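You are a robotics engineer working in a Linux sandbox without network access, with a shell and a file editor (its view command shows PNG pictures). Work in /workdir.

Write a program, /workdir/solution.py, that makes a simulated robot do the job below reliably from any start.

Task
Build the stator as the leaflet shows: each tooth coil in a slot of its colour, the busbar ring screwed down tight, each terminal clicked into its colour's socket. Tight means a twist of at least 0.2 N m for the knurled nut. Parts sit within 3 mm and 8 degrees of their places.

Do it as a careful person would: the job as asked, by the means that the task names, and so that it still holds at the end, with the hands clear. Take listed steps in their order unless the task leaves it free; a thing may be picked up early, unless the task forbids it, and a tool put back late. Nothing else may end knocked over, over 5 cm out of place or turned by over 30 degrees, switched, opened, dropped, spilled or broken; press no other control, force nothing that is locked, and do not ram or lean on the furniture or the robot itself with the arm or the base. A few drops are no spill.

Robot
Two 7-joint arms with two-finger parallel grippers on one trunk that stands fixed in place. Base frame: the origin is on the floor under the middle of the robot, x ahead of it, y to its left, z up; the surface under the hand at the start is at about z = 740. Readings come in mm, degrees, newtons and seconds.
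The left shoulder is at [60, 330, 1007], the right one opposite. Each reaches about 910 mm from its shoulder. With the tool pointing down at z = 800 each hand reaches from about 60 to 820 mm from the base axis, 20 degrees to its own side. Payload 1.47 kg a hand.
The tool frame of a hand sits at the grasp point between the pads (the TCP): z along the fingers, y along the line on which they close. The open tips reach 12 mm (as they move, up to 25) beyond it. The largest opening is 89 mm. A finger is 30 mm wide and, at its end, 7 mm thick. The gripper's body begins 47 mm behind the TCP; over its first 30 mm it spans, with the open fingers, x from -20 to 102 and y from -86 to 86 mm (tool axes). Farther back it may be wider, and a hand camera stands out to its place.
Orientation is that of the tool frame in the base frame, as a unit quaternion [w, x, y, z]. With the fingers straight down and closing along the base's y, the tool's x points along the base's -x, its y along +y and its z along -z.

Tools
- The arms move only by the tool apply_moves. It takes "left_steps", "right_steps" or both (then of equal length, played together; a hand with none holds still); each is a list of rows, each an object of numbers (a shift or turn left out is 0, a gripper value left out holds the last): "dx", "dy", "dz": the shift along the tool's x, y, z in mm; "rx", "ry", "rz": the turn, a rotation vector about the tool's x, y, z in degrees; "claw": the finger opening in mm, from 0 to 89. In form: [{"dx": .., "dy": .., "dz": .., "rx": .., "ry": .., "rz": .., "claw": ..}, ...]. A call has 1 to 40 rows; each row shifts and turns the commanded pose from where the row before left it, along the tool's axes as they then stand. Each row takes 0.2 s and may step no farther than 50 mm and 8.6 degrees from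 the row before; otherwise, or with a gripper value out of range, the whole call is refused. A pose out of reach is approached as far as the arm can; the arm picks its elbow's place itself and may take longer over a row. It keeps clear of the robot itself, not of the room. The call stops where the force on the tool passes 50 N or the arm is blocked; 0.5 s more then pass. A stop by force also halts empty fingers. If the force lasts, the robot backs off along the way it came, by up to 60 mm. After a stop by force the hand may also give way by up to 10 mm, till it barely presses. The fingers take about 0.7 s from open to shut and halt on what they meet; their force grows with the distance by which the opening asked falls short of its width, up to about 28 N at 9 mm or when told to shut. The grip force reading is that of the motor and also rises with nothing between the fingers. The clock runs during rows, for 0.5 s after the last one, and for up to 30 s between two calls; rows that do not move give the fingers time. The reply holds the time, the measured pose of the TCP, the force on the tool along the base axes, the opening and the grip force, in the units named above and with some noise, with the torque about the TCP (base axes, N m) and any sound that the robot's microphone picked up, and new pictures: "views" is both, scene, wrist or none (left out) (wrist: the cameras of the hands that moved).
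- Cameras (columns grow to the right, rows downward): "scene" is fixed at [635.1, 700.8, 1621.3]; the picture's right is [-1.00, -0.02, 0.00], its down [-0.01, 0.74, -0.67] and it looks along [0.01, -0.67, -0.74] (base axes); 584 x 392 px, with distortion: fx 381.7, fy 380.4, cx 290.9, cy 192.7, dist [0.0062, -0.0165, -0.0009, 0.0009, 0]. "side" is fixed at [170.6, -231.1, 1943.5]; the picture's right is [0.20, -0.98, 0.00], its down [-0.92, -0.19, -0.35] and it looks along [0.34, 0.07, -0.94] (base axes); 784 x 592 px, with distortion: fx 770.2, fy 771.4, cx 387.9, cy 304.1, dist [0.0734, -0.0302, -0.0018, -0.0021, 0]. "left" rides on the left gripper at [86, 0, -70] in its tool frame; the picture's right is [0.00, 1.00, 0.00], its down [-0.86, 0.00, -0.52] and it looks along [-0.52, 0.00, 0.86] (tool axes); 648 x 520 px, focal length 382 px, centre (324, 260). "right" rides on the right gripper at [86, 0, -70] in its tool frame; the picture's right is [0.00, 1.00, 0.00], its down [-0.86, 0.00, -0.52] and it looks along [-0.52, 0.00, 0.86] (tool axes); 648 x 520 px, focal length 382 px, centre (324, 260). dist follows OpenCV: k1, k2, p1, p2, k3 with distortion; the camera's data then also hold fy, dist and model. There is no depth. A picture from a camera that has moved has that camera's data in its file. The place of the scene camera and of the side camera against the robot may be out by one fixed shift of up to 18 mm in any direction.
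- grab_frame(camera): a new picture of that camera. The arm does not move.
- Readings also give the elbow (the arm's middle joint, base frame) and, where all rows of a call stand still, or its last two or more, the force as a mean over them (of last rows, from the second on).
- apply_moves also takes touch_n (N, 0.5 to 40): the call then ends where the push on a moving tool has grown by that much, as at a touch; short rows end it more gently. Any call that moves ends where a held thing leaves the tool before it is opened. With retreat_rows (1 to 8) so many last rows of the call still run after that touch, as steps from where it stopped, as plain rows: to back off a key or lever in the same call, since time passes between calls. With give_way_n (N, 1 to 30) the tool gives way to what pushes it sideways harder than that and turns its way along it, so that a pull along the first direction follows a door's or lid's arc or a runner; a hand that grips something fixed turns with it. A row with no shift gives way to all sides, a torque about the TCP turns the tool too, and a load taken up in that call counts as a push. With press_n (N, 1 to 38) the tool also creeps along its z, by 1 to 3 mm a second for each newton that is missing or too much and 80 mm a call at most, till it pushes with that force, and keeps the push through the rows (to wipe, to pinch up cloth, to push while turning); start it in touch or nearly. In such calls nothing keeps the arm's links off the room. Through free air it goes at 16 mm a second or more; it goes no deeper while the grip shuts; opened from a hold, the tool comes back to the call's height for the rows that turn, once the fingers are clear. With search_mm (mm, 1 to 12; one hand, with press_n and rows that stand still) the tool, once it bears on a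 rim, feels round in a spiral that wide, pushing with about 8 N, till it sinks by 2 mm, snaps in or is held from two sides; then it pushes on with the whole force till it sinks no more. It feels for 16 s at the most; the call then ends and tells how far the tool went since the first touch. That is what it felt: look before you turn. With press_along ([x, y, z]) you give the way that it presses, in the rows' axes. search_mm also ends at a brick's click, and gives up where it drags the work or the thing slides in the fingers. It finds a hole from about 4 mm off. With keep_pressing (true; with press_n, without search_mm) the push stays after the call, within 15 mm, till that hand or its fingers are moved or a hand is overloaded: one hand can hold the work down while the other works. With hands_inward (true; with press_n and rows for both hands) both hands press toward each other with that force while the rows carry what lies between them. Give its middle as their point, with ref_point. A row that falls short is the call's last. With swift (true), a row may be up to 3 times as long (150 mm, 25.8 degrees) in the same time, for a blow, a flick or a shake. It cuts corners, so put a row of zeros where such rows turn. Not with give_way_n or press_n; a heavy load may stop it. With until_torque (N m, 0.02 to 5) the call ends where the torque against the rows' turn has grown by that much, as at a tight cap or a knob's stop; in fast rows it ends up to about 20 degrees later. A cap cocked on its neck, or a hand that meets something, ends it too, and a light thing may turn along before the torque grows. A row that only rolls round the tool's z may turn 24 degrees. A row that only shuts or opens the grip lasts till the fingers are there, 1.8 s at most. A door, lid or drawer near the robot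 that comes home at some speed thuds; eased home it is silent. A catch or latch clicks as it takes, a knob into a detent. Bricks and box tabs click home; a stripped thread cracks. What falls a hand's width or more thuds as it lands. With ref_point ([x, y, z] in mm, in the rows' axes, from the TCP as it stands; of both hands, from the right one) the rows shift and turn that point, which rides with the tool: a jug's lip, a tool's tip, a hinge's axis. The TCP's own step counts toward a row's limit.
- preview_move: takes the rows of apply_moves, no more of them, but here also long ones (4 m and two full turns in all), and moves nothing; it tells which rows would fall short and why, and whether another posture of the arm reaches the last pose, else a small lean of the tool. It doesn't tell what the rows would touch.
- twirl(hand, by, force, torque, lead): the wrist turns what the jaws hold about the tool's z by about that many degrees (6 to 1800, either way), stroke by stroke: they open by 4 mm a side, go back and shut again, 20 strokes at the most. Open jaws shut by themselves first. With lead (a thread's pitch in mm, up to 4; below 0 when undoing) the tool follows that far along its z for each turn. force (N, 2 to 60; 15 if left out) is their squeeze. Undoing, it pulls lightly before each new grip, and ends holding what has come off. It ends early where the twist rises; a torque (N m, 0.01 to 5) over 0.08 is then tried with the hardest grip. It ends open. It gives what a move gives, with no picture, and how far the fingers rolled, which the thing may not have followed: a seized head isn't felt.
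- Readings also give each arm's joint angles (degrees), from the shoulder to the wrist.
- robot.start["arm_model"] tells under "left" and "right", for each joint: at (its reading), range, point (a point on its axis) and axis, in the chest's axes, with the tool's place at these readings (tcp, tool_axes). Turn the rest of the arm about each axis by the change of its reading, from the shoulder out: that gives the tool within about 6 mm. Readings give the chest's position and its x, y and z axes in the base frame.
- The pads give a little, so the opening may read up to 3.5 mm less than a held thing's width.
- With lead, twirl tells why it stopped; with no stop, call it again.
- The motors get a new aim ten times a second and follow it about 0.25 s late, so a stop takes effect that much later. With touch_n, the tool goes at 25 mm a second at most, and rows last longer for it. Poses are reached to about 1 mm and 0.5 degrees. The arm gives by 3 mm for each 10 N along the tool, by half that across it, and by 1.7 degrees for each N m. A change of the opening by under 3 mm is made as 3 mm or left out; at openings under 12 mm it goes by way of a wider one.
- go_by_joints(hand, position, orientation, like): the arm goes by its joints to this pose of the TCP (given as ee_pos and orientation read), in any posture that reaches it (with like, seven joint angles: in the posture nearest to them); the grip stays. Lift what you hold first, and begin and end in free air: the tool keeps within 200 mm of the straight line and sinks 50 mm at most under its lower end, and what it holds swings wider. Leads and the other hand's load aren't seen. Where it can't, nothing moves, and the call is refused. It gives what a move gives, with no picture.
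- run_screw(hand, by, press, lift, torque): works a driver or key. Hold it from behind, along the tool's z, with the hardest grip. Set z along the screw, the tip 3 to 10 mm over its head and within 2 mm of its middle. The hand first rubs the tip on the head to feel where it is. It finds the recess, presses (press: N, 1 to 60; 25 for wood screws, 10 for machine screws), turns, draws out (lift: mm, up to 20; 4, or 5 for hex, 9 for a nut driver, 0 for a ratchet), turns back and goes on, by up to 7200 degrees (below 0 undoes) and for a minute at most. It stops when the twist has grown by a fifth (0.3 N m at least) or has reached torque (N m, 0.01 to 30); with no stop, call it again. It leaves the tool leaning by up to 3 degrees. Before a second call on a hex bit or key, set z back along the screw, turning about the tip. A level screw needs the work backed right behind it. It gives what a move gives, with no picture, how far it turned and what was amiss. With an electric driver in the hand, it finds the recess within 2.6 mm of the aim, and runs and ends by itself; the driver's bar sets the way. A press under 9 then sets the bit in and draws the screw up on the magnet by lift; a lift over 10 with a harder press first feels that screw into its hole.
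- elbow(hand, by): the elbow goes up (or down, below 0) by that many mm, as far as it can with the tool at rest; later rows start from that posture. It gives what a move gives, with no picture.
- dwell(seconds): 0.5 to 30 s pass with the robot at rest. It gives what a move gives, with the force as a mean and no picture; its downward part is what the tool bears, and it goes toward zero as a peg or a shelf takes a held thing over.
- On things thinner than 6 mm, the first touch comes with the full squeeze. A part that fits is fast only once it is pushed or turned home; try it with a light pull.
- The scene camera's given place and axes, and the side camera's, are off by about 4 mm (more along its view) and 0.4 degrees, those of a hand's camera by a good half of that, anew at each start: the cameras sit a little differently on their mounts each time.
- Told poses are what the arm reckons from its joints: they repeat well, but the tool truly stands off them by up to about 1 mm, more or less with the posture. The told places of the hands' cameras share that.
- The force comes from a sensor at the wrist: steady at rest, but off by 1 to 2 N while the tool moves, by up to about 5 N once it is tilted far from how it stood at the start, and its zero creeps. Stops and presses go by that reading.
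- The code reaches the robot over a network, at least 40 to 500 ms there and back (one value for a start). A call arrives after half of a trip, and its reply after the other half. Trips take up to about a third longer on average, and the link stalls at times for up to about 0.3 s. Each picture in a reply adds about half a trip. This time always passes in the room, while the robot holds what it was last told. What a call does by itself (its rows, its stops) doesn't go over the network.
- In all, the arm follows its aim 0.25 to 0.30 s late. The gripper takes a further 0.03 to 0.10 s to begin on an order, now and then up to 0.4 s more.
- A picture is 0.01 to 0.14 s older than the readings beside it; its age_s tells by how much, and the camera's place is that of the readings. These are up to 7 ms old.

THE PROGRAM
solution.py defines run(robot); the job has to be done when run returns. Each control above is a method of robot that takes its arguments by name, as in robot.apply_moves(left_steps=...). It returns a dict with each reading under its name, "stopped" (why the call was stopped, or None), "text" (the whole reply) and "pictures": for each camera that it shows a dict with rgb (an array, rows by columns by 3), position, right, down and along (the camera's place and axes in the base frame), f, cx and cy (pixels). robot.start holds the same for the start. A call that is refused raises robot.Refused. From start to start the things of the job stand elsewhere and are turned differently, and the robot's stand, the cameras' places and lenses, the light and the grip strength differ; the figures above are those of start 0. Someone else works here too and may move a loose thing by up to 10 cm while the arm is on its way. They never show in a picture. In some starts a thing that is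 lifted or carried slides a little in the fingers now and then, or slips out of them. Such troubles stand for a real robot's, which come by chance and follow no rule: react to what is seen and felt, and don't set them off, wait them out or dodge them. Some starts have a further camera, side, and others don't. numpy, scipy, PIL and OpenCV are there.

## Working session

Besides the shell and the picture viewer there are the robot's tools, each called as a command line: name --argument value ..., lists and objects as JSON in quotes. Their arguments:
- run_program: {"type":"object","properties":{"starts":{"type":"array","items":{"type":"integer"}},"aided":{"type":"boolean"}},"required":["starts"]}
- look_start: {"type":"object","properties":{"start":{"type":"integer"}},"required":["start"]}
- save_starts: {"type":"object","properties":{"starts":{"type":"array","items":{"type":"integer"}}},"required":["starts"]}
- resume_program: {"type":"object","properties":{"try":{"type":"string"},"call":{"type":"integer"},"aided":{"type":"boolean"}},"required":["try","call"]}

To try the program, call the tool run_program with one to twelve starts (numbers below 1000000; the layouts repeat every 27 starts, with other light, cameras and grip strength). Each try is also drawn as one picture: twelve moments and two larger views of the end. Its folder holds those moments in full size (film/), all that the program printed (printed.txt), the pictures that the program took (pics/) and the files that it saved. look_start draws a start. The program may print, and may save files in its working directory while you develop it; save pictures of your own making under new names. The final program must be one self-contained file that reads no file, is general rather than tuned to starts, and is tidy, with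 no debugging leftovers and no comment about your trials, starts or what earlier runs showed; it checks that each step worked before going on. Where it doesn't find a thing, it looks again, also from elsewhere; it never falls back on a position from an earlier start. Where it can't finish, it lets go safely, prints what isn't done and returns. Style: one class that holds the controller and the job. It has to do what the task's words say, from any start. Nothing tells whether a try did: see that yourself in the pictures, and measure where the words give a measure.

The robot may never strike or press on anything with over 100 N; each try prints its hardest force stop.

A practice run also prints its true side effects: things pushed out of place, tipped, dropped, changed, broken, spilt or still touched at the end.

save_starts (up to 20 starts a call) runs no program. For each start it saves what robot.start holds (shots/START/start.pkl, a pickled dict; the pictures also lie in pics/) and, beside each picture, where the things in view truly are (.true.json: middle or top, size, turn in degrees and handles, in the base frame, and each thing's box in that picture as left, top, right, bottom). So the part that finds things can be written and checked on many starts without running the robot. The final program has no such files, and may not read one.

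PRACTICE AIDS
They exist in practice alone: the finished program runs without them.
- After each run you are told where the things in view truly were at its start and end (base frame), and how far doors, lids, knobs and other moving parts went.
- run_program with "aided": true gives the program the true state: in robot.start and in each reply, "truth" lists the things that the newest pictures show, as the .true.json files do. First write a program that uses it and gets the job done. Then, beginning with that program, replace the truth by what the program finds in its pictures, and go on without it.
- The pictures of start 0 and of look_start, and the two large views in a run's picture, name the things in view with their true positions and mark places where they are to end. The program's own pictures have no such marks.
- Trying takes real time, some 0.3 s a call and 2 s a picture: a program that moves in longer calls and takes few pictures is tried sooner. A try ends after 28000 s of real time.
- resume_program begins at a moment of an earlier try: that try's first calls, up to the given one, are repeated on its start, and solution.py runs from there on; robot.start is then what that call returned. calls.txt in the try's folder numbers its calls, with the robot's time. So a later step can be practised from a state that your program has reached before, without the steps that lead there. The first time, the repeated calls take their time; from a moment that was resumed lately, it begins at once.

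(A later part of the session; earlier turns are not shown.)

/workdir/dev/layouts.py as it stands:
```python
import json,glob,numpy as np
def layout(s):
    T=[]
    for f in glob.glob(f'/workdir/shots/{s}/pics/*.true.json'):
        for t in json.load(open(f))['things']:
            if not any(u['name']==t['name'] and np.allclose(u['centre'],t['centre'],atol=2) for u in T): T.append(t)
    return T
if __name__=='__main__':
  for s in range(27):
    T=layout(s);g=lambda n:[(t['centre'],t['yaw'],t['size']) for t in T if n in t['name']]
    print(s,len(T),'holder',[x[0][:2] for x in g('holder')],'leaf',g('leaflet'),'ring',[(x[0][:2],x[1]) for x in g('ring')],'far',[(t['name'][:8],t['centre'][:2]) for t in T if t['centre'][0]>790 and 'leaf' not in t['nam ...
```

```bash
cd /workdir && cat src/20_move.py src/30_see.py
```

```text
    # ------------------------------------------------------------------ moving

    def measured(self, hand):
        pose = shift(*self.reply[hand + "_ee_pos"])
        pose[:3, :3] = Rotation.from_quat(np.roll(self.reply[hand + "_orientation"], -1)).as_matrix()
        return pose

    def opening(self, hand):
        return self.reply[hand + "_grip_width"]

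    def check_load(self, hand):
        arm = self.arms[hand]
        if arm.load and self.opening(hand) < arm.load.width - 4:
            kind, arm.load = arm.load.kind, None
            raise RuntimeError(f"the {kind} slipped out of the fingers")

    def play(self, hand, rows, **options):
        self.arms[hand].parked = False
        self.reply = self.robot.apply_moves(**{hand + "_steps": rows}, **options)
        return not self.reply["stopped"]

    def line(self, hand, goal, step=30.0, claw=None, touch=None):
        """Moves the tool straight to a pose. With touch, tells whether it got there without one."""
        arm = self.arms[hand]
        start, way = arm.aim, goal[:3, 3] - arm.aim[:3, 3]
        spin = Rotation.from_matrix(start[:3, :3].T @ goal[:3, :3]).as_rotvec(degrees=True)
        count = int(min(40, max(1, np.ceil(np.linalg.norm(way) / step), np.ceil(np.linalg.norm(spin) / 7))))
        rows = [dict(zip(("dx", "dy", "dz", "rx", "ry", "rz"), map(float, np.r_[
            (start @ turn(*spin * index / count))[:3, :3].T @ way, spin] / count))) for index in range(count)]
        if claw is not None:
            rows[0]["claw"] = float(claw)
        arrived = self.play(hand, rows, **({"touch_n": touch} if touch else {}))
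        if arrived:
            arm.aim = goal
        elif "on the row's line" in self.reply["stopped"]:
            share = (self.measured(hand)[:3, 3] - start[:3, 3]) @ way / (way @ way + 1e-9)
            arm.aim = shift(*way * (share - 1)) @ goal
        else:
            arm.aim = self.measured(hand)
        self.check_load(hand)
        if not arrived and not touch:
            raise RuntimeError(f"the {hand} hand was stopped on its way")
        return arrived

    def rise(self, hand, height, **options):
        return self.line(hand, shift(z=height) @ self.arms[hand].aim, **options)

    def lower(self, hand, goal, touch=4.0, step=4.0):
        """Goes gently to a pose till something is felt; returns by how much the tool ends over it."""
        arrived = self.line(hand, goal, step=step, touch=touch)
        return 0.0 if arrived else self.measured(hand)[2, 3] - goal[2, 3]

    def set_claw(self, hand, opening):
        self.play(hand, [{"claw": float(opening)}])

    def push_down(self, hand, force, search=None):
        """Presses straight down with this force, after feeling round for a hole if search is given."""
        arm = self.arms[hand]
        options = {"search_mm": search} if search else {}
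        self.play(hand, [{"dz": 0.0}] * 10, press_n=force, press_along=[float(-v) for v in arm.aim[2, :3]],
                  **options)
        arm.aim = self.measured(hand)
        self.check_load(hand)

    def carried_balls(self, hand):
        balls, load = self.hand_balls(self.opening(hand)), self.arms[hand].load
        if load:
            shape = SHAPES[load.kind]
            points = (np.array([(*point, 0) for point in circle(shape.reach, corners=12)]) if load.kind == "ring"
                      else self.corners(Record(kind=load.kind, pose=np.eye(4)))[::3])
            balls = np.vstack([balls, np.c_[apply(np.linalg.inv(load.grip), points), np.zeros(len(points))]])
        return balls

    def rise_clear(self, hand):
        """Lifts the hand, with whatever it holds, to the carrying height."""
        height = -self.clearance(self.arms[hand].aim[None], self.carried_balls(hand), [], self.table + CARRY_HEIGHT)[0]
        if height > 1:
            self.rise(hand, height)

    def route(self, hand, start, end, depth=3):
        """Postures that lead from one to another with the hand kept at the carrying height."""
        path = np.linspace(start, end, 13)
        poses = self.forward(hand, path)[0]
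        room = self.clearance(poses, self.carried_balls(hand), self.furniture, self.table + CARRY_HEIGHT)
        lack = min(room[0], room[-1], 0) - room.min()
        if depth == 0 or lack < 3 and np.abs(end - start).max() < 100:
            return [end]
        joints, cost = self.inverse(hand, (shift(z=lack + 10) @ poses[6])[None], path[6:7])
        middle = joints[0] if np.isfinite(cost[0]) else path[6] - (0, 3 + lack / 8, 0, 0, 0, 0, 0)
        return self.route(hand, start, middle, depth - 1) + self.route(hand, middle, end, depth - 1)

    def swing(self, hand, joints, depth=2):
        """Goes to a posture by the joints, in halves where the whole way is refused."""
        arm = self.arms[hand]
        pose = self.forward(hand, joints[None])[0][0]
        try:
            self.reply = self.robot.go_by_joints(
                hand=hand, position=pose[:3, 3].tolist(), like=joints.tolist(),
                orientation=np.roll(Rotation.from_matrix(pose[:3, :3]).as_quat(), 1).tolist())
        except self.robot.Refused as refusal:
            if depth == 0:
                raise RuntimeError(f"the {hand} arm finds no way: {refusal}") from None
            self.swing(hand, (joints + self.reply[hand + "_joint angles"]) / 2, depth - 1)
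            return self.swing(hand, joints, depth - 1)
        arm.parked, arm.aim = False, self.measured(hand) if self.reply["stopped"] else pose
        self.check_load(hand)
        if self.reply["stopped"]:
            raise RuntimeError(f"the {hand} arm was stopped on its way")

    def travel(self, hand, goal):
        """Brings the hand through free air to a pose at the carrying height or over it."""
        joints, cost = self.inverse(hand, goal[None])
        if np.isinf(cost[0]):
            raise RuntimeError(f"a pose is out of the {hand} arm's reach")
        self.rise_clear(hand)
        for posture in self.route(hand, np.array(self.reply[hand + "_joint angles"]), joints[0]):
            self.swing(hand, posture)

    def park(self, hand):
        arm = self.arms[hand]
        if not arm.parked:
            self.travel(hand, tool(arm.shoulder + (320, 230 * arm.side, 80), 35 * arm.side))
            arm.parked = True

    def work_with(self, hand):
        """Takes the other arm out of the way."""
        self.park(HANDS[1 - HANDS.index(hand)])

    # ------------------------------------------------------------------ pictures

    def view_from(self, hand, reply):
        """The hand camera's picture in a reply, with how strongly each pixel has each tint."""
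        picture = reply["pictures"][hand]
        rgb = cv2.GaussianBlur(picture["rgb"].astype(np.float32), (0, 0), 0.7)
        sample = rgb[::4, ::4].reshape(-1, 3)
        bright = sample.max(1)
        grey = sample[(bright > 60) & (bright < 240) & (np.ptp(sample, axis=1) < 0.25 * bright)]
        if len(grey) > 500:
            rgb /= np.median(grey / grey.mean(1, keepdims=True), 0)
        hue = (cv2.cvtColor(rgb, cv2.COLOR_RGB2HSV)[..., 0] + 60) % 360 - 60
        saturation = np.ptp(rgb, axis=2) / (rgb.max(2) + 8)
        tints = {name: np.clip(np.minimum(hue - low, high - hue) / 4 + 0.5, 0, 1)
                 * np.clip(2 * saturation / usual - 0.5, 0, 1)
                 for name, (low, high, usual) in TINTS.items()}
        told = shift(*reply[hand + "_ee_pos"])
        told[:3, :3] = Rotation.from_matrix(
            np.array([picture["right"], picture["down"], picture["along"]]).T).as_matrix()
        view = Record(hand=hand, rgb=rgb, hue=hue, tints=tints, told=told, focal=picture["f"],
                      centre=np.array([picture["cx"], picture["cy"]]) - 0.5,
                      pose=told @ self.arms[hand].lens)
        view.tool = told @ self.arms[hand].unmount
        view.clear = self.clear_area(view, reply[hand + "_grip_width"])
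        return view

    def clear_area(self, view, opening):
        """The part of a picture that is off its border and not hidden by the fingers."""
        clear = np.zeros(view.hue.shape, np.uint8)
        clear[2:-2, 2:-2] = 1
        tip = self.fingertip(opening)
        for side in (1, -1):
            corners = [(x, side * (opening / 2 + y), z) for x in (-16, 16)
                       for y, z in ((-1, tip + 1), (9, tip + 1), (15, tip - 8), (-1, -30), (50, -30))]
            outline = self.project(view, apply(view.tool, corners))
            cv2.fillConvexPoly(clear, cv2.convexHull(outline.astype(np.int32)), 0)
        return clear.astype(bool)

    @staticmethod
    def project(view, points, pose=None):
        pose = view.pose if pose is None else pose
        local = (points - pose[:3, 3]) @ pose[:3, :3]
        return local[..., :2] / np.maximum(local[..., 2:], 1) * view.focal + view.centre

    @staticmethod
    def unproject(view, pixels, height):
        """Where the rays through these pixels meet the level plane at this height."""
        pixels = np.atleast_2d(pixels)
        rays = np.c_[(pixels - view.centre) / view.focal, np.ones(len(pixels))] @ view.pose[:3, :3].T
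        eye = view.pose[:3, 3]
        return eye + rays * ((height - eye[2]) / np.minimum(rays[:, 2], -0.05))[:, None]

    def in_sight(self, view, points):
        columns, rows = np.round(self.project(view, points)).astype(int).T
        height, width = view.clear.shape
        return view.clear[np.clip(rows, 0, height - 1), np.clip(columns, 0, width - 1)]

    @staticmethod
    def blobs(view, mask, least=12):
        """The connected areas of a mask that are wholly in sight."""
        count, labels, stats, centres = cv2.connectedComponentsWithStats(mask.astype(np.uint8))
        cut = set(np.unique(labels[~view.clear]))
        return [Record(labels=labels, label=label, box=stats[label, :4], area=stats[label, 4],
                       pixel=centres[label])
                for label in range(1, count) if stats[label, 4] >= least and label not in cut]

    def spots(self, view, height, diameter):
        """Round coloured marks of this size, taken to lie level at this height."""
        found = []
        for colour in COLOURS:
            for blob in self.blobs(view, view.tints[colour] > 0.5):
                point, right, below = self.unproject(view, blob.pixel + [(0, 0), (1, 0), (0, 1)], height)
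                size = np.sqrt(blob.area * np.linalg.norm(np.cross(right - point, below - point)) * 4 / np.pi)
                if 0.75 < size / diameter < 1.35:
                    found.append(Record(colour=colour, pixel=blob.pixel, point=point))
        return found

    # ------------------------------------------------------------------ fitting shapes to pictures

    @staticmethod
    def tints_of(part):
        return {"ring": COLOURS, "nut": ("brass",)}.get(part.kind, (part.colour, "copper"))

    @staticmethod
    def middle(part):
        return apply(part.pose, SHAPES[part.kind].middle)

    @staticmethod
    def corners(part):
        return apply(part.pose, np.vstack([piece.corners for piece in SHAPES[part.kind].pieces]))

    def draw(self, view, kind, pose, box, fine=3):
        """The tints that a part at this pose would show within a box of the picture."""
        eye = apply(np.linalg.inv(pose), view.pose[:3, 3])

        def far_first(first, second):
            for axis in (2, 0):
                if first.high[axis] <= second.low[axis]:
                    return -1 if eye[axis] > second.low[axis] else 1
                if second.high[axis] <= first.low[axis]:
                    return 1 if eye[axis] > first.low[axis] else -1
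            return 0

        left, top, width, height = box
        canvas = np.zeros((height * fine, width * fine, 3), np.uint8)
        for piece in sorted(SHAPES[kind].pieces, key=cmp_to_key(far_first)):
            pixels = (self.project(view, apply(pose, piece.corners)) - (left, top) + 0.5) * fine - 0.5
            outline = cv2.convexHull(np.round(np.clip(pixels, -9999, 9999) * 16).astype(np.int32))
            cv2.fillConvexPoly(canvas, outline, piece.ink, cv2.LINE_8, 4)
        return cv2.resize(canvas, (width, height), interpolation=cv2.INTER_AREA).astype(np.float32) / 255

    def window(self, view, part, pixels, margin):
        """A box round these pixels, and the part's tints as the picture shows them there."""
        limit = np.array(view.hue.shape[::-1])
        left, top = np.clip(pixels.min(0) - margin, 0, limit - 2).astype(int)
        right, bottom = np.clip(pixels.max(0) + margin, (left + 2, top + 2), limit).astype(int)
        shown = np.zeros((bottom - top, right - left, 3), np.float32)
        for layer, name in enumerate(self.tints_of(part)):
            shown[..., layer] = view.tints[name][top:bottom, left:right]
        return (left, top, right - left, bottom - top), shown

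    @staticmethod
    def overlap(drawn, shown):
        return float(np.minimum(drawn, shown).sum() / (np.maximum(drawn, shown).sum() + 1e-6))

    def fit(self, view, part, box, shown, axes=np.eye(4), free=(0, 1, 5), blurs=(2.0, 1.0), stiffness=0.0):
        """Moves a part till its drawing matches the picture, and returns how well it then does.

        free picks from the three shifts and three turns along the given axes; stiffness draws the
        part toward the pose that it had.
        """
        frame = axes.copy()
        frame[:3, 3] = self.middle(part)
        local = np.linalg.inv(frame) @ part.pose
        pixel = np.linalg.norm(frame[:3, 3] - view.pose[:3, 3]) / view.focal
        lever = 0.7 * SHAPES[part.kind].radius

        def pose_at(values):
            change = np.zeros(6)
            change[list(free)] = values * pixel
            return frame @ shift(*change[:3]) @ turn(*np.degrees(change[3:] / lever)) @ local

        def drawn(values, blur):
            return cv2.GaussianBlur(self.draw(view, part.kind, pose_at(values), box), (0, 0), blur).ravel()

        values, unit = np.zeros(len(free)), np.eye(len(free))
        for blur in blurs:
            wanted = cv2.GaussianBlur(shown, (0, 0), blur).ravel()
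            for _ in range(5):
                slopes = np.array([drawn(values + step, blur) - drawn(values - step, blur)
                                   for step in unit * 0.5 * blur]) / blur
                pull = stiffness / blur
                step = np.linalg.solve(slopes @ slopes.T + (pull + 0.02) * unit,
                                       slopes @ (wanted - drawn(values, blur)) - pull * values)
                values += np.clip(step, -2 * blur, 2 * blur)
                if np.abs(step).max() < 0.1 * blur:
                    break
        part.pose = pose_at(values)
        return self.overlap(self.draw(view, part.kind, part.pose, box), shown)

    def guesses(self, view, blob, kind, colour, rests, level):
        """The part in each of these rests and turned every way, laid over a blob; the best first."""
        part = Record(kind=kind, colour=colour)
        left, top, width, height = blob.box
        box, shown = self.window(view, part, np.array([(left, top), (left + width, top + height)]),
                                 6 + max(width, height) // 4)
        own = blob.labels[box[1]:box[1] + box[3], box[0]:box[0] + box[2]] == blob.label
        shown *= cv2.dilate(own.astype(np.uint8), np.ones((5, 5)))[..., None]

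        def centre_of(layers):
            moments = cv2.moments(layers.sum(2))
            return np.array([moments["m10"], moments["m01"]]) / (moments["m00"] + 1e-6) + box[:2]

        found, pixel = [], centre_of(shown)
        for rest in rests:
            middle = apply(rest, SHAPES[kind].middle)
            point = self.unproject(view, pixel, level + middle[2])[0]
            for yaw in [0] if kind == "nut" and rest[2, 2] > 0.9 else range(0, 360, 30):
                pose = shift(*point) @ turn(z=yaw) @ shift(*-middle) @ rest
                drawn = self.draw(view, kind, pose, box, 2)
                if not 0.5 < drawn.sum() / (shown.sum() + 1e-6) < 2:
                    continue
                pose = shift(*(point - self.unproject(view, centre_of(drawn), point[2])[0])) @ pose
                found.append(Record(kind=kind, colour=colour, pose=pose, box=box, shown=shown,
                                    score=self.overlap(self.draw(view, kind, pose, box, 2), shown)))
        return sorted(found, key=lambda guess: -guess.score)

    def explain(self, view, blob, kinds, level):
        """The part that a blob shows, or None. Unusual rests are tried where the usual ones fail."""
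        best = None
        for rests, handicap in ((slice(0, 1), 0.0), (slice(1, None), 0.04)):
            for kind, colour in kinds:
                for guess in self.guesses(view, blob, kind, colour, SHAPES[kind].rests[rests], level)[:3]:
                    if guess.score < (best.score - 0.15 if best else 0.45):
                        break
                    free = (0, 1) if kind == "nut" and guess.pose[2, 2] > 0.9 else (0, 1, 5)
                    score = self.fit(view, guess, guess.box, guess.shown, free=free) - handicap
                    if score > (best.score if best else 0.6):
                        best = Record(kind=kind, colour=colour, pose=guess.pose, level=level, score=score)
            if best and best.score > 0.8:
                break
        return best

    def find_ring(self, view):
        discs = self.spots(view, self.table + RING_HEIGHT, 21.7)
        for red, yellow, blue in itertools.product(*([d for d in discs if d.colour == c] for c in COLOURS)):
            span = blue.point - red.point
            if (abs(np.linalg.norm(span) - 2 * SOCKET_SPACING) < 5
                    and np.linalg.norm(red.point + span / 2 - yellow.point) < 4):
                pose = shift(*yellow.point) @ turn(z=heading(span)) @ shift(0, -SOCKET_OFFSET, -RING_HEIGHT)
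                ring = Record(kind="ring", colour=None, pose=pose, level=self.table)
                ring.score = self.fit(view, ring, *self.window(view, ring, self.project(view, self.corners(ring)), 6))
                return ring
        return None

    def find_parts(self, view, near=None, within=np.inf):
        """The loose parts that a picture shows, or those of them that lie near a point."""
        ring = self.find_ring(view)
        found = [ring] if ring and self.on_table(self.middle(ring)) else []
        for colour in COLOURS:
            tint = view.tints["brass" if colour == "yellow" else colour]
            mask = cv2.morphologyEx(tint + view.tints["copper"], cv2.MORPH_CLOSE, np.ones((3, 3))) > 0.5
            core = cv2.erode((tint > 0.5).astype(np.uint8), np.ones((3, 3))) > 0
            for blob in self.blobs(view, mask, 60):
                own = core & (blob.labels == blob.label)
                point = self.unproject(view, blob.pixel, self.table + 15)[0]
                if (own.sum() < max(15, 0.06 * blob.area) or not self.on_table(point)
                        or near is not None and np.linalg.norm((point - near)[:2]) > within
                        or ring and self.gaps(self.outline(ring), point)[0].min() < 0):
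                    continue
                kinds = [("coil", colour), ("terminal", colour)]
                if colour == "yellow":
                    hue = np.median(view.hue[own])
                    kinds = kinds * int(hue > 41) + [("nut", None)] * int(hue < 47)
                part = self.explain(view, blob, kinds, self.table)
                if part and self.on_table(self.middle(part)):
                    found.append(part)
        return found
```

```bash
cd /workdir && cat src/40_find.py src/50_plan.py
```

```text
    # ------------------------------------------------------------------ finding things

    def snap(self, hand):
        self.play(hand, [{"dz": 0.0}], views="wrist")
        self.check_load(hand)
        return self.view_from(hand, self.reply)

    def aimed(self, hand, point, yaw, pitch, distance):
        """The tool pose that has a point in the middle of the hand's picture, this far off."""
        arm, pose = self.arms[hand], tool((0, 0, 0), yaw, pitch)
        centre = apply(pose @ np.linalg.inv(arm.unmount) @ arm.lens, (0, 0, distance))
        return shift(*(point - centre)) @ pose

    def look_from(self, hand, pose):
        self.work_with(hand)
        self.travel(hand, pose)
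        if self.opening(hand) < WIDE_OPEN - 5:
            self.set_claw(hand, WIDE_OPEN)
        return self.snap(hand)

    def viewpoints(self, hand, point, distance, slants):
        """Those poses that the arm can take for a look at a point, from pairs of yaw and pitch."""
        outward = heading(point - self.arms[hand].shoulder)
        poses = np.array([self.aimed(hand, point, outward + yaw, pitch, distance) for yaw, pitch in slants])
        room = self.clearance(poses, self.hand_balls(WIDE_OPEN), self.furniture, self.table + CARRY_HEIGHT)
        return poses[np.isfinite(self.inverse(hand, poses)[1]) & (room > 0)]

    def look_at(self, point, distance=330.0, attempt=0):
        """A view of a point by the nearer hand; each attempt gives another one."""
        slants = [(0, 10), (70, 10), (-70, 10), (0, 31), (50, 31), (-50, 31), (0, 50), (130, 0), (-130, 0)]
        for hand in sorted(HANDS, key=lambda hand: np.linalg.norm(point - self.arms[hand].shoulder)):
            poses = self.viewpoints(hand, point, distance, slants)
            if len(poses):
                return self.look_from(hand, poses[attempt % len(poses)])
        raise RuntimeError("neither camera gets a view of the spot")

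    def survey(self, attempt=0):
        """Views of the whole bench from high up; each attempt takes them from other places."""
        ahead, aside = ((0, 0), (-45, 90), (45, -90))[attempt % 3]
        views = []
        for hand in HANDS:
            side = self.arms[hand].side
            for x, y, pitch in ((700, 450, 31), (410, 450, 20), (410, 150, 20), (700, 150, 31)):
                point = np.array([x + ahead, side * (y + aside), self.table])
                views.append(self.look_from(hand, self.aimed(hand, point, 0, pitch, 470)))
        return views

    def find_housing(self, views):
        """Sets the housing's pose and its slots' colours from the nine dots on its rim."""
        dots = [dot for view in views for dot in self.spots(view, self.table + RIM_TOP, 11.0)]
        points = np.array([dot.point for dot in dots]).reshape(-1, 3)
        chord, best = np.linalg.norm(DOTS[1] - DOTS[0]), (0, None, None)
        for first, second in itertools.permutations(points, 2):
            if abs(np.linalg.norm(second - first) - chord) < 5:
                yaw = heading(second - first) - heading(DOTS[1] - DOTS[0])
                pose = shift(*first) @ turn(z=yaw) @ shift(*-DOTS[0]) @ turn(z=-40 * round(yaw / 40))
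                near = np.linalg.norm(apply(pose, DOTS)[:, None] - points, axis=2) < 10
                if near.any(1).all() and near.sum() > best[0]:
                    best = near.sum(), pose, near
        if best[0]:
            self.housing = best[1]
            self.slot_colours = [max(COLOURS, key=lambda colour: sum(
                dot.colour == colour for dot in itertools.compress(dots, row))) for row in best[2]]
        return sorted(self.slot_colours) == sorted(COLOURS * 3)

    def find_furniture(self, views):
        """Sets the outlines of the two pale things: the terminal holder and the leaning leaflet."""
        holder, paper = [], []
        for view in views:
            level = view.rgb.mean(2)
            warmth = (view.rgb[..., 0] - view.rgb[..., 2]) / (level + 1)
            pale = (level > 1.08 * np.median(level[view.clear])) & (warmth > 0.035) & (warmth < 0.3)
            pale = cv2.morphologyEx(pale.astype(np.uint8), cv2.MORPH_OPEN, np.ones((5, 5)))
            for contour in cv2.findContours(pale, cv2.RETR_EXTERNAL, cv2.CHAIN_APPROX_NONE)[0]:
                top = self.unproject(view, contour[:, 0], self.table + 15)[:, :2]
                centre, size, yaw = cv2.minAreaRect(top.astype(np.float32))
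                ahead, aside = centre - self.housing[:2, 3]
                if np.allclose(sorted(size), (44, 130), atol=7) and np.hypot(ahead, aside) > 160:
                    holder = [self.block(shift(*centre) @ turn(z=yaw), size[0] / 2, size[1] / 2, 6, self.table + 17)]
                elif min(size) > 90 and ahead > 150 and abs(aside) < 400:
                    paper.extend(self.unproject(view, contour[:, 0], self.table)[:, :2])
        self.furniture = holder + (self.leaflet_outline(np.array(paper, np.float32)) if paper else [])
        return bool(paper)

    def leaflet_outline(self, points):
        """Steps that cover the leaflet, whose foot is the long near edge of its shadow on the table."""
        hull = cv2.convexHull(points)[:, 0]
        start, end = max(zip(hull, np.roll(hull, 1, 0)), key=lambda edge: (
            abs(edge[1][1] - edge[0][1]) - 2 * max(edge[0][0], edge[1][0])))
        frame = shift(*start) @ turn(z=(heading(end - start) + 180) % 180 - 90)
        local = apply(np.linalg.inv(frame), np.c_[points, np.zeros(len(points))])
        foot = local[local[:, 0] < 8, 1]
        middle, half = (foot.max() + foot.min()) / 2, np.ptp(foot) / 2
        return [self.block(frame @ shift(100 + back / 2, middle), 100 - back / 2, half, 4, self.table + 40 + 1.8 * back)
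                for back in range(0, 140, 20)]

    def dot_sightings(self, view, housing, within):
        """Pairs of a rim dot's number and the spot in the picture that shows it."""
        spots = self.spots(view, housing[2, 3] + RIM_TOP, 11.0)
        return [(index, spot) for index, point in enumerate(apply(housing, DOTS)) for spot in spots
                if spot.colour == self.slot_colours[index] and np.linalg.norm(spot.point - point) < within]

    def calibrate(self, hand):
        """Fits the camera's mounting, and the housing's pose as this arm reckons it, to the rim's dots."""
        arm = self.arms[hand]
        poses = self.viewpoints(hand, apply(self.housing, (0, 0, RIM_TOP)), 245,
                                [(-150, -12), (-80, 12), (0, 35), (0, 0), (80, 12), (150, -12)])
        views = [self.look_from(hand, pose) for pose in poses]
        sightings = [(view, index, spot.pixel) for view in views
                     for index, spot in self.dot_sightings(view, self.housing, 14)]
        if len(sightings) < 18:
            raise RuntimeError(f"the {hand} camera sees too little of the housing's dots")

        def unpack(values):
            return (arm.lens @ shift(*values[:3]) @ turn(*values[3:6]),
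                    self.housing @ shift(*values[6:9]) @ turn(z=values[9]))

        def misses(values):
            lens, housing = unpack(values)
            return np.concatenate([self.project(view, apply(housing, DOTS[index]), view.told @ lens) - pixel
                                   for view, index, pixel in sightings] + [values[:3] / 8, values[3:6]])

        arm.lens, arm.housing = unpack(least_squares(misses, np.zeros(10), loss="soft_l1", f_scale=0.5).x)
        self.housing, self.table = arm.housing, arm.housing[2, 3]

    def note(self, views, near=None, within=np.inf):
        """Brings the list of loose parts up to date with these views, or with a patch of them."""
        def telling(part, view):
            ray = self.middle(part) - view.pose[:3, 3]
            return part.score + 0.3 * min(np.hypot(*ray[:2]) / -ray[2], 0.5) - np.linalg.norm(ray) / 1500

        def expected(part):
            return ((near is None or np.linalg.norm((self.middle(part) - near)[:2]) < within - 15)
                    and any(self.in_sight(view, self.corners(part)).all() for view in views))

        found = [(telling(part, view), part) for view in views for part in self.find_parts(view, near, within)]
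        found.sort(key=lambda entry: (entry[1].kind != "ring", -entry[0]))
        kept = []
        for part in [part for _, part in found] + [part for part in self.parts if not expected(part)]:
            if not any(other.kind == part.kind == "ring" or self.gaps(self.outline(other), self.middle(part))[0].min() < 4
                       for other in kept):
                kept.append(part)
        self.parts = kept

    def get_bearings(self):
        """Finds the housing, the furniture and the loose parts, and calibrates both cameras."""
        for hand in HANDS:
            self.park(hand)
        views = []
        for attempt in range(3):
            views += self.survey(attempt)
            if self.find_housing(views) and self.find_furniture(views):
                break
        if sorted(self.slot_colours) != sorted(COLOURS * 3):
            raise RuntimeError("the housing is not to be seen")
        for hand in HANDS[::-1]:
            self.calibrate(hand)
        for view in views:
            view.pose = view.told @ self.arms[view.hand].lens
        self.find_furniture(views)
        self.note(views)

    # ------------------------------------------------------------------ choosing grips

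    @staticmethod
    def pinches(part):
        """Where the pads can close on a part: the point between them, the line that they close
        along, the width there, and the pitches of the hand at which the part can then be fitted."""
        upright, gentle = abs(part.pose[2, 2]) > 0.9, (0, 12, -12, 24, -24)
        if part.kind == "coil":
            return ([((0, 0, 0), 0, 24.3, gentle), ((3, 0, 0), 90, 26, ())] if upright
                    else [((2.9, 0, 33), 0, 29.8, ()), ((0, 0, 33), 90, 26, ())])
        if part.kind == "ring":
            return [((0, 60.2, 0), 90, 50.8, gentle[:3])] + [
                (apply(turn(z=way), (46.4, 0, 0)), way, 23, ()) for way in range(214, 330, 28)]
        if part.kind == "nut":
            return [((0, 0, 7), way, 25.6, gentle[:3] if upright else ()) for way in range(0, 180, 18)]
        return [((0, 0, 2.7), 90, 14.8, () if upright else (55, -55)), ((0, 0, 12), 90, 14.8, ()),
                ((0, 0, TERMINAL_LENGTH / 2), None, TERMINAL_LENGTH, ())]

    @staticmethod
    def pad_pose(point, yaw, pitch, bite, opening):
        """The tool pose whose lowest pad corner is level with a point, and whose pads are centred
        over that point where they are bite higher."""
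        slope = np.radians(max(abs(pitch), 1e-3))
        centre = (min(30 * np.cos(slope), bite / np.tan(slope)) - bite * np.tan(slope)) / 2
        side = 1 if pitch >= 0 else -1
        corner = apply(shift(*point) @ turn(z=yaw), (-side * centre, 0, 0))
        return tool(corner, yaw, pitch) @ shift(15 * side, 0, -StatorBuilder.fingertip(opening))

    def grips(self, part):
        """The ways to take a part from where it lies, each with the tool's pose in the part's frame."""
        tall = part.kind == "coil" and part.pose[2, 2] > 0.9
        height, bite = (50.5, 11.5) if tall else (1.6, 10.5 if part.kind == "ring" else 6.3)
        found = []
        for point, way, width, fitting in self.pinches(part):
            closing = part.pose[:3, :3] @ ((0, 0, 1) if way is None else turn(z=way)[:3, 0])
            if abs(closing[2]) > 0.1:
                continue
            x, y, _ = apply(part.pose, point)
            pitches = fitting if 55 in fitting else (0, 12, -12, 24, -24, 36, -36, 46)
            for yaw, pitch in itertools.product(heading(closing) + np.array([90, -90]), pitches):
                pose = self.pad_pose((x, y, part.level + height), yaw, pitch, bite, width)
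                if 55 in fitting and (pitch < 0 or pose[:3, 2] @ part.pose[:3, 2] < 0):
                    continue
                found.append(Record(pose=np.linalg.inv(part.pose) @ pose, width=width, opening=width + 13,
                                    fits=pitch in fitting,
                                    cost=abs(pitch) / 16 * (55 not in fitting) + 0.5 * (not fitting)))
        return found

    def judge(self, hand, poses, lifts, grip, rows):
        """The cost of working at each tool pose, coming down onto it from lifts higher."""
        highs = poses.copy()
        highs[:, 2, 3] += lifts
        joints, cost = self.inverse(hand, highs)
        left = np.flatnonzero(np.isfinite(cost))
        if len(left):
            balls = self.hand_balls(grip.width, grip.opening)
            room = self.clearance(poses[left], balls, rows, self.table)
            sideways = self.clearance(poses[left], balls, rows, -np.inf)
            cost[left] += (self.inverse(hand, poses[left], joints[left])[1]
                           + np.where(room > 0, np.maximum(0, 1 - sideways / 10), np.inf))
        return cost

    def pick_costs(self, hand, part, grips):
        rows, costs = self.obstacles(without=part), np.zeros(len(grips))
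        for width in {grip.width for grip in grips}:
            alike = [index for index, grip in enumerate(grips) if grip.width == width]
            poses = np.array([part.pose @ grips[index].pose for index in alike])
            costs[alike] = self.judge(hand, poses, CARRY_HEIGHT, grips[alike[0]], rows)
        return costs + [grip.cost for grip in grips]

    def letting_go(self, kind, seat, grip):
        """The tool pose at which a part is let go. A coil slides down the last of its slot alone,
        as the fingers have to stay over its neighbours."""
        pose = seat @ grip.pose
        if kind == "coil":
            lowest = apply(pose, self.finger_points(grip.width))[:, 2].min()
            return shift(z=seat[2, 3] + COIL_HEIGHT + 2 - lowest) @ pose
        return shift(z=THREAD_START - RING_TOP) @ pose if kind == "nut" else pose

    def best_seat(self, hand, grip, places):
        """The cheapest way for a hand with this grip to fill one of these places: cost, place, spin."""
        kind = places[0].kind
        options = [(place, spin) for place in places
                   for spin in (range(0, 360, 15) if kind in ("nut", "terminal") else [0])]
        seats = [self.housing @ place.pose @ turn(z=spin) for place, spin in options]
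        poses = np.array([self.letting_go(kind, seat, grip) for seat in seats])
        lifts = self.lift_over(kind, poses, grip)
        costs = self.judge(hand, poses, lifts, Record(width=grip.width, opening=grip.width + 8), self.obstacles())
        return (costs.min(), *options[costs.argmin()])

    def lift_over(self, kind, poses, grip):
        """How much higher than these poses a hand with a part in it is at the carrying height."""
        points = apply(np.linalg.inv(grip.pose), self.corners(Record(kind=kind, pose=np.eye(4))))
        balls = np.vstack([self.hand_balls(grip.width), np.c_[points, np.zeros(len(points))]])
        depth = RING_HEIGHT if kind == "ring" else 0
        return depth - self.clearance(poses, balls, [], self.table + CARRY_HEIGHT)

    def ways_to_take(self, part):
        """The grips with which either hand can take a part, as (cost, hand, grip), cheapest first."""
        grips = self.grips(part)
        ways = [(cost, hand, grip) for hand in HANDS
                for cost, grip in zip(self.pick_costs(hand, part, grips), grips) if np.isfinite(cost)]
        return sorted(ways, key=lambda way: way[0])

    def direct_plan(self, part, ways, places):
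        best = None
        for cost, hand, grip in ways:
            if grip.fits and (best is None or cost < best.cost - 0.5):
                more, place, spin = self.best_seat(hand, grip, places)
                if np.isfinite(more) and (best is None or cost + more < best.cost):
                    best = Record(cost=cost + more, part=part, hand=hand, grip=grip, place=place, spin=spin)
        return best

    def free_spots(self, part):
        """Points of the table with room for this part, those on its way to the housing first."""
        spots = np.array([(x, y, self.table) for x in range(390, 760, 45) for y in range(-500, 501, 50)])
        room = self.gaps(self.obstacles(without=part), spots)[0].min(1) - SHAPES[part.kind].reach
        detour = sum(np.linalg.norm(spots - end, axis=1) for end in (self.middle(part), self.housing[:3, 3]))
        order = np.argsort(detour + 4 * np.maximum(0, 45 - room))
        return spots[order][(room > 15)[order] & (np.abs(spots[order, 1] - self.housing[1, 3]) < 500)]

    def setting_down(self, kind, rests, grip):
        """The tool poses that set a part down in these rests; higher where a finger is in the way."""
        poses = rests @ grip.pose
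        sunk = -self.clearance(poses, self.hand_balls(grip.width, grip.opening), [], self.table + 1)
        poses[:, 2, 3] += np.clip(sunk, 0, 0 if kind == "coil" else 10)
        return poses

    def staging_plan(self, part, ways, places):
        """A plan to move a part to a spot and turn from which it can be fitted, or None."""
        shape = SHAPES[part.kind]
        rest = shape.rests[0] @ np.eye(4)
        rest[:2, 3] -= apply(rest, shape.middle)[:2]
        model = Record(kind=part.kind, pose=shift(z=self.table) @ rest, level=self.table)
        finals = sorted(((grip.cost + self.best_seat(hand, grip, places)[0], hand, grip) for hand in HANDS
                         for grip in [grip for grip in self.grips(model) if grip.fits][:10]), key=lambda way: way[0])
        finals = [way for way in finals if np.isfinite(way[0])][:6]
        ways = [way for way in ways if (rest @ way[2].pose)[2, 2] < -0.55]
        ways = [way for hand in HANDS for way in [way for way in ways if way[1] == hand][:6]]
        rows, spots = self.obstacles(without=part), self.free_spots(part)
        for first in range(0, len(spots) if finals and ways else 0, 12):
            rests = np.array([shift(*spot) @ turn(z=yaw) @ rest for spot in spots[first:first + 12]
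                              for yaw in range(0, 360, 30)])
            onward = np.min([cost + self.judge(hand, rests @ grip.pose, CARRY_HEIGHT, grip, rows)
                             for cost, hand, grip in finals], 0)
            costs = onward + [cost + self.judge(hand, self.setting_down(part.kind, rests, grip), CARRY_HEIGHT, grip, rows)
                              for cost, hand, grip in ways]
            if np.isfinite(costs.min()):
                way, index = np.unravel_index(costs.argmin(), costs.shape)
                return Record(cost=costs.min(), part=part, hand=ways[way][1], grip=ways[way][2],
                              place=None, rest=rests[index])
        return None

    def plan(self, places):
        """How to bring one of the loose parts to one of these places, or at least nearer to it."""
        options = [(part, self.ways_to_take(part)) for part in self.parts
                   if (part.kind, part.colour) == (places[0].kind, places[0].colour)]
        for planner in (self.direct_plan, self.staging_plan):
            plans = [plan for part, ways in options for plan in [planner(part, ways, places)] if plan]
            if plans:
                return min(plans, key=lambda plan: plan.cost)
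        return None
```

```bash
cd /workdir && cat src/60_job.py; cat dev/t_plan.py; cat dev/t_see.py; ls dev runs
```

```text
    # ------------------------------------------------------------------ taking and setting down

    def pick(self, plan):
        """Takes the plan's part after a last look at it, and lifts it to the carrying height."""
        hand, part, grip = plan.hand, plan.part, plan.grip
        goal = part.pose @ grip.pose
        self.work_with(hand)
        self.travel(hand, shift(z=CARRY_HEIGHT) @ goal)
        hover = next((height for height in range(50, int(CARRY_HEIGHT), 15) if self.clearance(
            (shift(z=height) @ goal)[None], self.hand_balls(WIDE_OPEN), self.obstacles(), self.table)[0] > 12),
            CARRY_HEIGHT)
        self.line(hand, shift(z=hover) @ goal, claw=WIDE_OPEN)
        self.note([self.snap(hand)], self.middle(part), 130)
        seen = [other for other in self.parts if other is not part
                and (other.kind, other.colour) == (part.kind, part.colour)
                and np.linalg.norm(self.middle(other) - self.middle(part)) < 15
                and angle_between(other.pose, part.pose) < 20]
        if not seen:
            self.parts = [other for other in self.parts if other is not part]
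            raise RuntimeError(f"the {part.kind} does not lie as it was last seen")
        part = plan.part = seen[0]
        goal = part.pose @ grip.pose
        if np.isinf(self.pick_costs(hand, part, [grip])[0]):
            raise RuntimeError(f"the chosen grip does not reach the {part.kind}")
        over = self.corners(part)[:, 2].max() + 12 - apply(goal, self.finger_points(grip.opening))[:, 2].min()
        self.line(hand, shift(z=hover) @ goal, claw=grip.opening)
        self.line(hand, shift(z=min(hover, over)) @ goal)
        short = self.lower(hand, goal)
        if short > 3:
            raise RuntimeError(f"a finger met something on its way down to the {part.kind}")
        if short:
            self.rise(hand, 1.0)
        self.set_claw(hand, 0)
        if abs(self.opening(hand) - grip.width) > 2.5:
            self.set_claw(hand, grip.opening)
            raise RuntimeError(f"the fingers did not close on the {part.kind} as they should")
        self.parts = [other for other in self.parts if other is not part]
        self.arms[hand].load = Record(kind=part.kind, colour=part.colour, width=self.opening(hand),
                                      grip=np.linalg.inv(part.pose) @ self.arms[hand].aim)
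        self.rise(hand, 10, step=5)
        self.rise_clear(hand)

    def held(self, hand):
        load = self.arms[hand].load
        return Record(pose=load.grip, width=load.width, opening=load.width + 13)

    def let_go(self, hand, by=8.0):
        load, self.arms[hand].load = self.arms[hand].load, None
        self.set_claw(hand, load.width + by)

    def set_down(self, hand, rest):
        load = self.arms[hand].load
        goal = self.setting_down(load.kind, rest[None], self.held(hand))[0]
        self.travel(hand, shift(z=CARRY_HEIGHT) @ goal)
        self.line(hand, shift(z=22) @ goal)
        if self.lower(hand, goal, touch=3.0, step=2.5) > 12:
            raise RuntimeError(f"something is in the way where the {load.kind} was to be set down")
        self.let_go(hand, 13)
        self.parts.append(Record(kind=load.kind, colour=load.colour, pose=rest, level=self.table))
        self.rise_clear(hand)

    # ------------------------------------------------------------------ fitting

    def hover_over(self, plan, height):
        """Brings the held part over its place, this much higher than its seat, and takes a last look.
        Returns the seat."""
        hand, kind = plan.hand, plan.place.kind
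        arm = self.arms[hand]
        seat = arm.housing @ plan.place.pose @ turn(z=plan.spin)
        goal = seat @ arm.load.grip
        self.travel(hand, shift(z=self.lift_over(kind, goal[None], self.held(hand))[0]) @ goal)
        self.line(hand, shift(z=height) @ goal)
        self.last_look(hand, self.snap(hand), seat)
        return seat

    def last_look(self, hand, view, seat):
        pass

    def sink(self, hand, goal, hover, slack, tries):
        """Lowers the held part to a goal, trying these shifts and turns in turn where it sticks."""
        for x, y, yaw in tries:
            centre = shift(*self.housing[:3, 3])
            aim = shift(x, y) @ centre @ turn(z=yaw) @ np.linalg.inv(centre) @ goal
            self.line(hand, shift(z=hover) @ aim)
            short = self.lower(hand, aim, step=3.0)
            if short < slack:
                return
            hover = short + 3
            self.rise(hand, 3)
        raise RuntimeError(f"the {self.arms[hand].load.kind} does not go into its place")

    def feel(self, hand, point, force):
        """Presses on a point with the shut fingertips; returns how much higher it is than given."""
        aim = self.arms[hand].aim
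        pitch = np.degrees(np.arcsin(aim[2, 0]))
        goal = self.pad_pose(point, heading(aim[:3, 0]), pitch * (abs(pitch) > 2), 1.0, 0)
        self.line(hand, shift(z=16) @ goal, claw=0)
        return self.lower(hand, shift(z=-5) @ goal, touch=force, step=2.0) - 5

    def fit_coil(self, plan):
        hand, over = plan.hand, COIL_HEIGHT + 8
        seat = self.hover_over(plan, over)
        goal = self.letting_go("coil", seat, self.held(hand))
        hover = over - goal[2, 3] + (seat @ self.arms[hand].load.grip)[2, 3]
        self.sink(hand, goal, hover, 3, [(0, 0, 0)] + [(*point, 0) for radius in (1.5, 3) for point in circle(radius, corners=6)])
        self.let_go(hand)
        self.rise(hand, 22)
        if abs(self.feel(hand, apply(seat, (0, 0, COIL_HEIGHT)), 6)) > 2:
            raise RuntimeError("the coil is not down in its slot")

    def fit_ring(self, plan):
        hand, over = plan.hand, STUD_TOP - POST_TOP + 8
        seat = self.hover_over(plan, over)
        tries = [(0, 0, 0)] + [(*point, yaw) for radius in (1.2, 2.4) for yaw in (0, 0.8, -0.8)
                               for point in circle(radius, corners=6)]
        self.sink(hand, seat @ self.arms[hand].load.grip, over, 4, tries)
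        self.let_go(hand, 12)
        self.rise(hand, 25)
        if abs(self.feel(hand, apply(seat, (0, 48, RING_HEIGHT)), 8)) > 2:
            raise RuntimeError("the ring is not down on its posts")

    def fit_nut(self, plan):
        hand, over = plan.hand, STUD_TOP - RING_TOP + 6
        seat = self.hover_over(plan, over)
        goal = self.letting_go("nut", seat, self.held(hand))
        self.sink(hand, goal, over - (THREAD_START - RING_TOP), STUD_TOP - THREAD_START - 3,
                  [(0, 0, 0)] + [(*point, 0) for radius in (1.2, 2.4) for point in circle(radius, corners=8)])
        self.let_go(hand)

    def tighten(self, place):
        """Runs a nut down its stud till it is tight, and feels that it then sits on the ring."""
        options = []
        for hand in HANDS:
            arm = self.arms[hand]
            point = apply(arm.housing @ place.pose, (0, 0, 5 + self.fingertip(25.6)))
            pose = tool(point, heading(point - arm.shoulder))
            options.append((self.inverse(hand, (shift(z=35) @ pose)[None])[1][0]
                            + np.linalg.norm(point - arm.shoulder) / 1000 + 0.3 * arm.parked, hand, pose))
        _, hand, pose = min(options, key=lambda option: option[0])
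        self.work_with(hand)
        self.travel(hand, shift(z=35) @ pose)
        self.set_claw(hand, 38)
        if self.lower(hand, pose) > 2:
            raise RuntimeError("the fingers do not get round the nut")
        for _ in range(5):
            self.reply = self.robot.twirl(hand=hand, by=1080, force=15, torque=NUT_TORQUE, lead=THREAD_PITCH)
            self.arms[hand].aim = self.measured(hand)
            if "rose to the torque" in self.reply["text"]:
                break
            self.line(hand, pose)
        else:
            raise RuntimeError("the nut does not get tight")
        self.rise(hand, 25)
        beside_stud = apply(self.arms[hand].aim, (0, 12, 0))[:2]
        if abs(self.feel(hand, (*beside_stud, self.arms[hand].housing[2, 3] + RING_TOP + NUT_HEIGHT), 4)) > 1.5:
            raise RuntimeError("the nut is not down on the ring")

    def fit_terminal(self, plan):
        hand, over = plan.hand, TERMINAL_LENGTH - TERMINAL_BODY + 6
        seat = self.hover_over(plan, over)
        self.sink(hand, shift(z=2.5) @ seat @ self.arms[hand].load.grip, over - 2.5, 3,
                  [(0, 0, 0)] + [(*point, 0) for radius in (1.3, 2.6) for point in circle(radius, corners=8)])
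        self.push_down(hand, CLICK_FORCE)
        clicked = "snap" in self.reply["text"]
        self.let_go(hand)
        self.rise(hand, 35)
        if not clicked:
            raise RuntimeError("the terminal did not click")

    # ------------------------------------------------------------------ the job

    def list_places(self):
        def place(kind, colour, pose):
            return Record(kind=kind, colour=colour, pose=pose, filled=False)

        self.places = [place("coil", colour, turn(z=40 * index) @ shift(SLOT_RADIUS, 0, BORE_FLOOR))
                       for colour in COLOURS for index in range(9) if self.slot_colours[index] == colour]
        self.places += [place("ring", None, RING_SEAT)]
        self.places += [place("nut", None, shift(*stud, RING_TOP)) for stud in STUDS]
        self.places += [place("terminal", COLOURS[index], RING_SEAT @ shift(
            (index - 1) * SOCKET_SPACING, SOCKET_OFFSET, RING_HEIGHT + TERMINAL_BODY) @ turn(x=180))
            for index in (2, 1, 0)]

    def fill(self, places):
        """Fills one of these places, which all take the same kind of part."""
        for attempt in range(12):
            try:
                plan = self.plan(places)
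                if plan is None:
                    self.note(self.survey(attempt))
                    continue
                self.pick(plan)
                if plan.place is None:
                    self.set_down(plan.hand, plan.rest)
                    continue
                getattr(self, "fit_" + plan.place.kind)(plan)
                plan.place.filled = True
                return plan.place
            except RuntimeError as trouble:
                print("Trouble:", trouble)
                if any(arm.load for arm in self.arms.values()):
                    raise
        raise RuntimeError("no part")

    def build(self):
        self.get_bearings()
        self.list_places()
        while todo := [place for place in self.places if not place.filled]:
            place = self.fill([place for place in todo if (place.kind, place.colour) == (todo[0].kind, todo[0].colour)])
            if place.kind == "nut":
                self.tighten(place)
        for hand in HANDS:
            self.park(hand)


def run(robot):
    StatorBuilder(robot).build()
import sys,pickle,time,glob;sys.path.insert(0,'/workdir/dev')
exec(''.join(open(f).read() for f in sorted(glob.glob('/workdir/src/*.py'))))
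from layouts import layout
class R: Refused=KeyError
def mk(st):
    r=R();r.start=pickle.load(open(f'/workdir/shots/{st}/start.pkl','rb'));return StatorBuilder(r)
def reply(v): return {'pictures':{v['h']:v},v['h']+'_ee_pos':v['tcp'][:3,3],v['h']+'_grip_width':v['w']}
def topart(t):
    k=[k for k in SHAPES if k in t['name']]
    if not k or 'holder' in t['name']: return None
    k=k[0];c=([c for c in COLOURS if t['name'].startswith(c)]+[None])[0];P=shift(*t['centre'][:2],740)@turn(z=t['yaw'] if k!='nut' else 0)
    P=P@{'coil':shift(-2.9),'ring':shift(-5,-13.4),'nut':np.eye(4),'terminal':shift(-16.75)@SHAPES['terminal'].rests[0]}[k]
    return Record(kind=k,colour=c,pose=P,level=740.)
if __name__=='__main__':
  for st in map(int,sys.argv[1:]):
    s=mk(st);V=pickle.load(open(f'/workdir/runs/010_start{st}/views.pkl','rb'));t0=time.time()
    views=[s.view_from(v['h'],reply(v)) for v in V]
    ok=s.find_housing(views),s.find_furniture(views);s.note(views)
    print(st,ok,s.housing[:2,3].round(),round(heading(s.housing[:3,0]),1),''.join(c[0] for c in s.slot_colours),np.round(s.furniture[:2],1)[:,:5].tolist(),len(s.parts),[len(s.viewpoints(h,apply(s.housing,(0,0,62)),245,[(-150,-12),(-80,12),(0,35),(0,0),(80,12),(150,-12)])) for h in HANDS],round(time.time()-t0,1))
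    s.housing=shift(*(s.housing[:2,3]/10).round()*10,740);s.parts=[p for p in map(topart,layout(st)) if p];s.list_places();o=[];t0=time.time()
    while todo:=[p for p in s.places if not p.filled]:
        pl=s.plan([p for p in todo if (p.kind,p.colour)==(todo[0].kind,todo[0].colour)])
        if pl is None: o.append('FAIL'+todo[0].kind);todo[0].filled=True;continue
        pit=round(np.degrees(np.arcsin((pl.part.pose@pl.grip.pose)[2,0])))
        o.append(f"{'*' if pl.place is None else ''}{pl.part.kind[0]}{pl.hand[0].upper()}{pit}/{pl.cost:.1f}")
        if pl.place is None: pl.part.pose=pl.rest
        else: pl.place.filled=True;s.parts=[p for p in s.parts if p is not pl.part]
        if len(o)>30: break
    print('   ',' '.join(o),round(time.time()-t0,1))
import sys,pickle,time;sys.path.insert(0,'/workdir/dev')
src=open('/workdir/src/00_head.py').read()+open('/workdir/src/30_see.py').read()
exec(src)
from layouts import layout
from lib import Rq
class S(StatorBuilder):
    def __init__(s,v):
        s.table=740.
        M=np.eye(4);M[:3,:3]=np.array([[0,1,0],[-0.8562,0,-0.5167],[-0.5167,0,0.8562]]).T
        s.arms={h:Record(unmount=np.linalg.inv(M),lens=shift(*(M[:3,:3].T@[85.6,0,-69.8]))) for h in HANDS}
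    def fingertip(s,w): return 12+np.sqrt(55**2-(w/2-8.93)**2)-42.04
    def on_table(s,p): return p[0]<910 and abs(p[1])<680
    def outline(s,r): return r
    def gaps(s,r,p): return np.array([[np.linalg.norm((p-apply(r.pose,[0,30,0]))[:2])-75]])
def reply(v): return {'pictures':{v['h']:v},v['h']+'_ee_pos':v['tcp'][:3,3],v['h']+'_grip_width':v['w']}
def truthpose(p):
    if p.kind=='coil': return apply(p.pose,[2.9,0,31]),heading(p.pose[:3,0])
    if p.kind=='ring': return apply(p.pose,[5,13.4,6]),heading(p.pose[:3,0])
    if p.kind=='nut': return apply(p.pose,[0,0,7]),0
    return apply(p.pose,[0,0,16.75]),heading(p.pose[:3,2])
if __name__=='__main__':
  for st in map(int,sys.argv[1:]):
    V=pickle.load(open(f'/workdir/runs/010_start{st}/views.pkl','rb'));s=S(V[0]);T=layout(st);seen={};t0=time.time()
    for i,v in enumerate(V):
        view=s.view_from(v['h'],reply(v))
        for p in s.find_parts(view):
            c,y=truthpose(p)
            k=min(range(len(T)),key=lambda k:np.linalg.norm(c[:2]-T[k]['centre'][:2]));t=T[k];d=np.linalg.norm(c[:2]-t['centre'][:2])
            ok=d<12 and p.kind in t['name'] and (p.colour or '') in t['name'] and abs(c[2]-t['centre'][2])<3
            dy=0 if p.kind=='nut' else (y-t['yaw']+180)%360-180
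            if ok: seen.setdefault(k,[]).append((round(p.score,2),round(d,1),round(dy)))
            else: print(st,i,'FALSE',p.kind,p.colour,np.round(c),round(p.score,2),t['name'],round(d))
    A=np.array([x for l in seen.values() for x in l])
    print(st,'n',len(A),'score',np.percentile(A[:,0],[0,10,50]),'d',np.percentile(A[:,1],[50,90,100]).round(1),'bad yaw',[(T[k]['name'][:8],x) for k in seen for x in seen[k] if abs(x[2])>8],'missed',[(t['name'],t['centre']) for k,t in enumerate(T) if k not in seen and 'holder' not in t['name']],round(time.time()-t0,1))
dev:
__pycache__
ba.py
colstat.py
layouts.py
lib.py
mont.py
rect.py
t_plan.py
t_see.py
vis.py

runs:
003_start0
004_start0
005_start0
006_start0
007_start0
008_start0
009_start0
010_start1
010_start12
010_start13
010_start19
010_start2
010_start21
010_start22
010_start25
010_start3
010_start4
010_start7
010_start8
```

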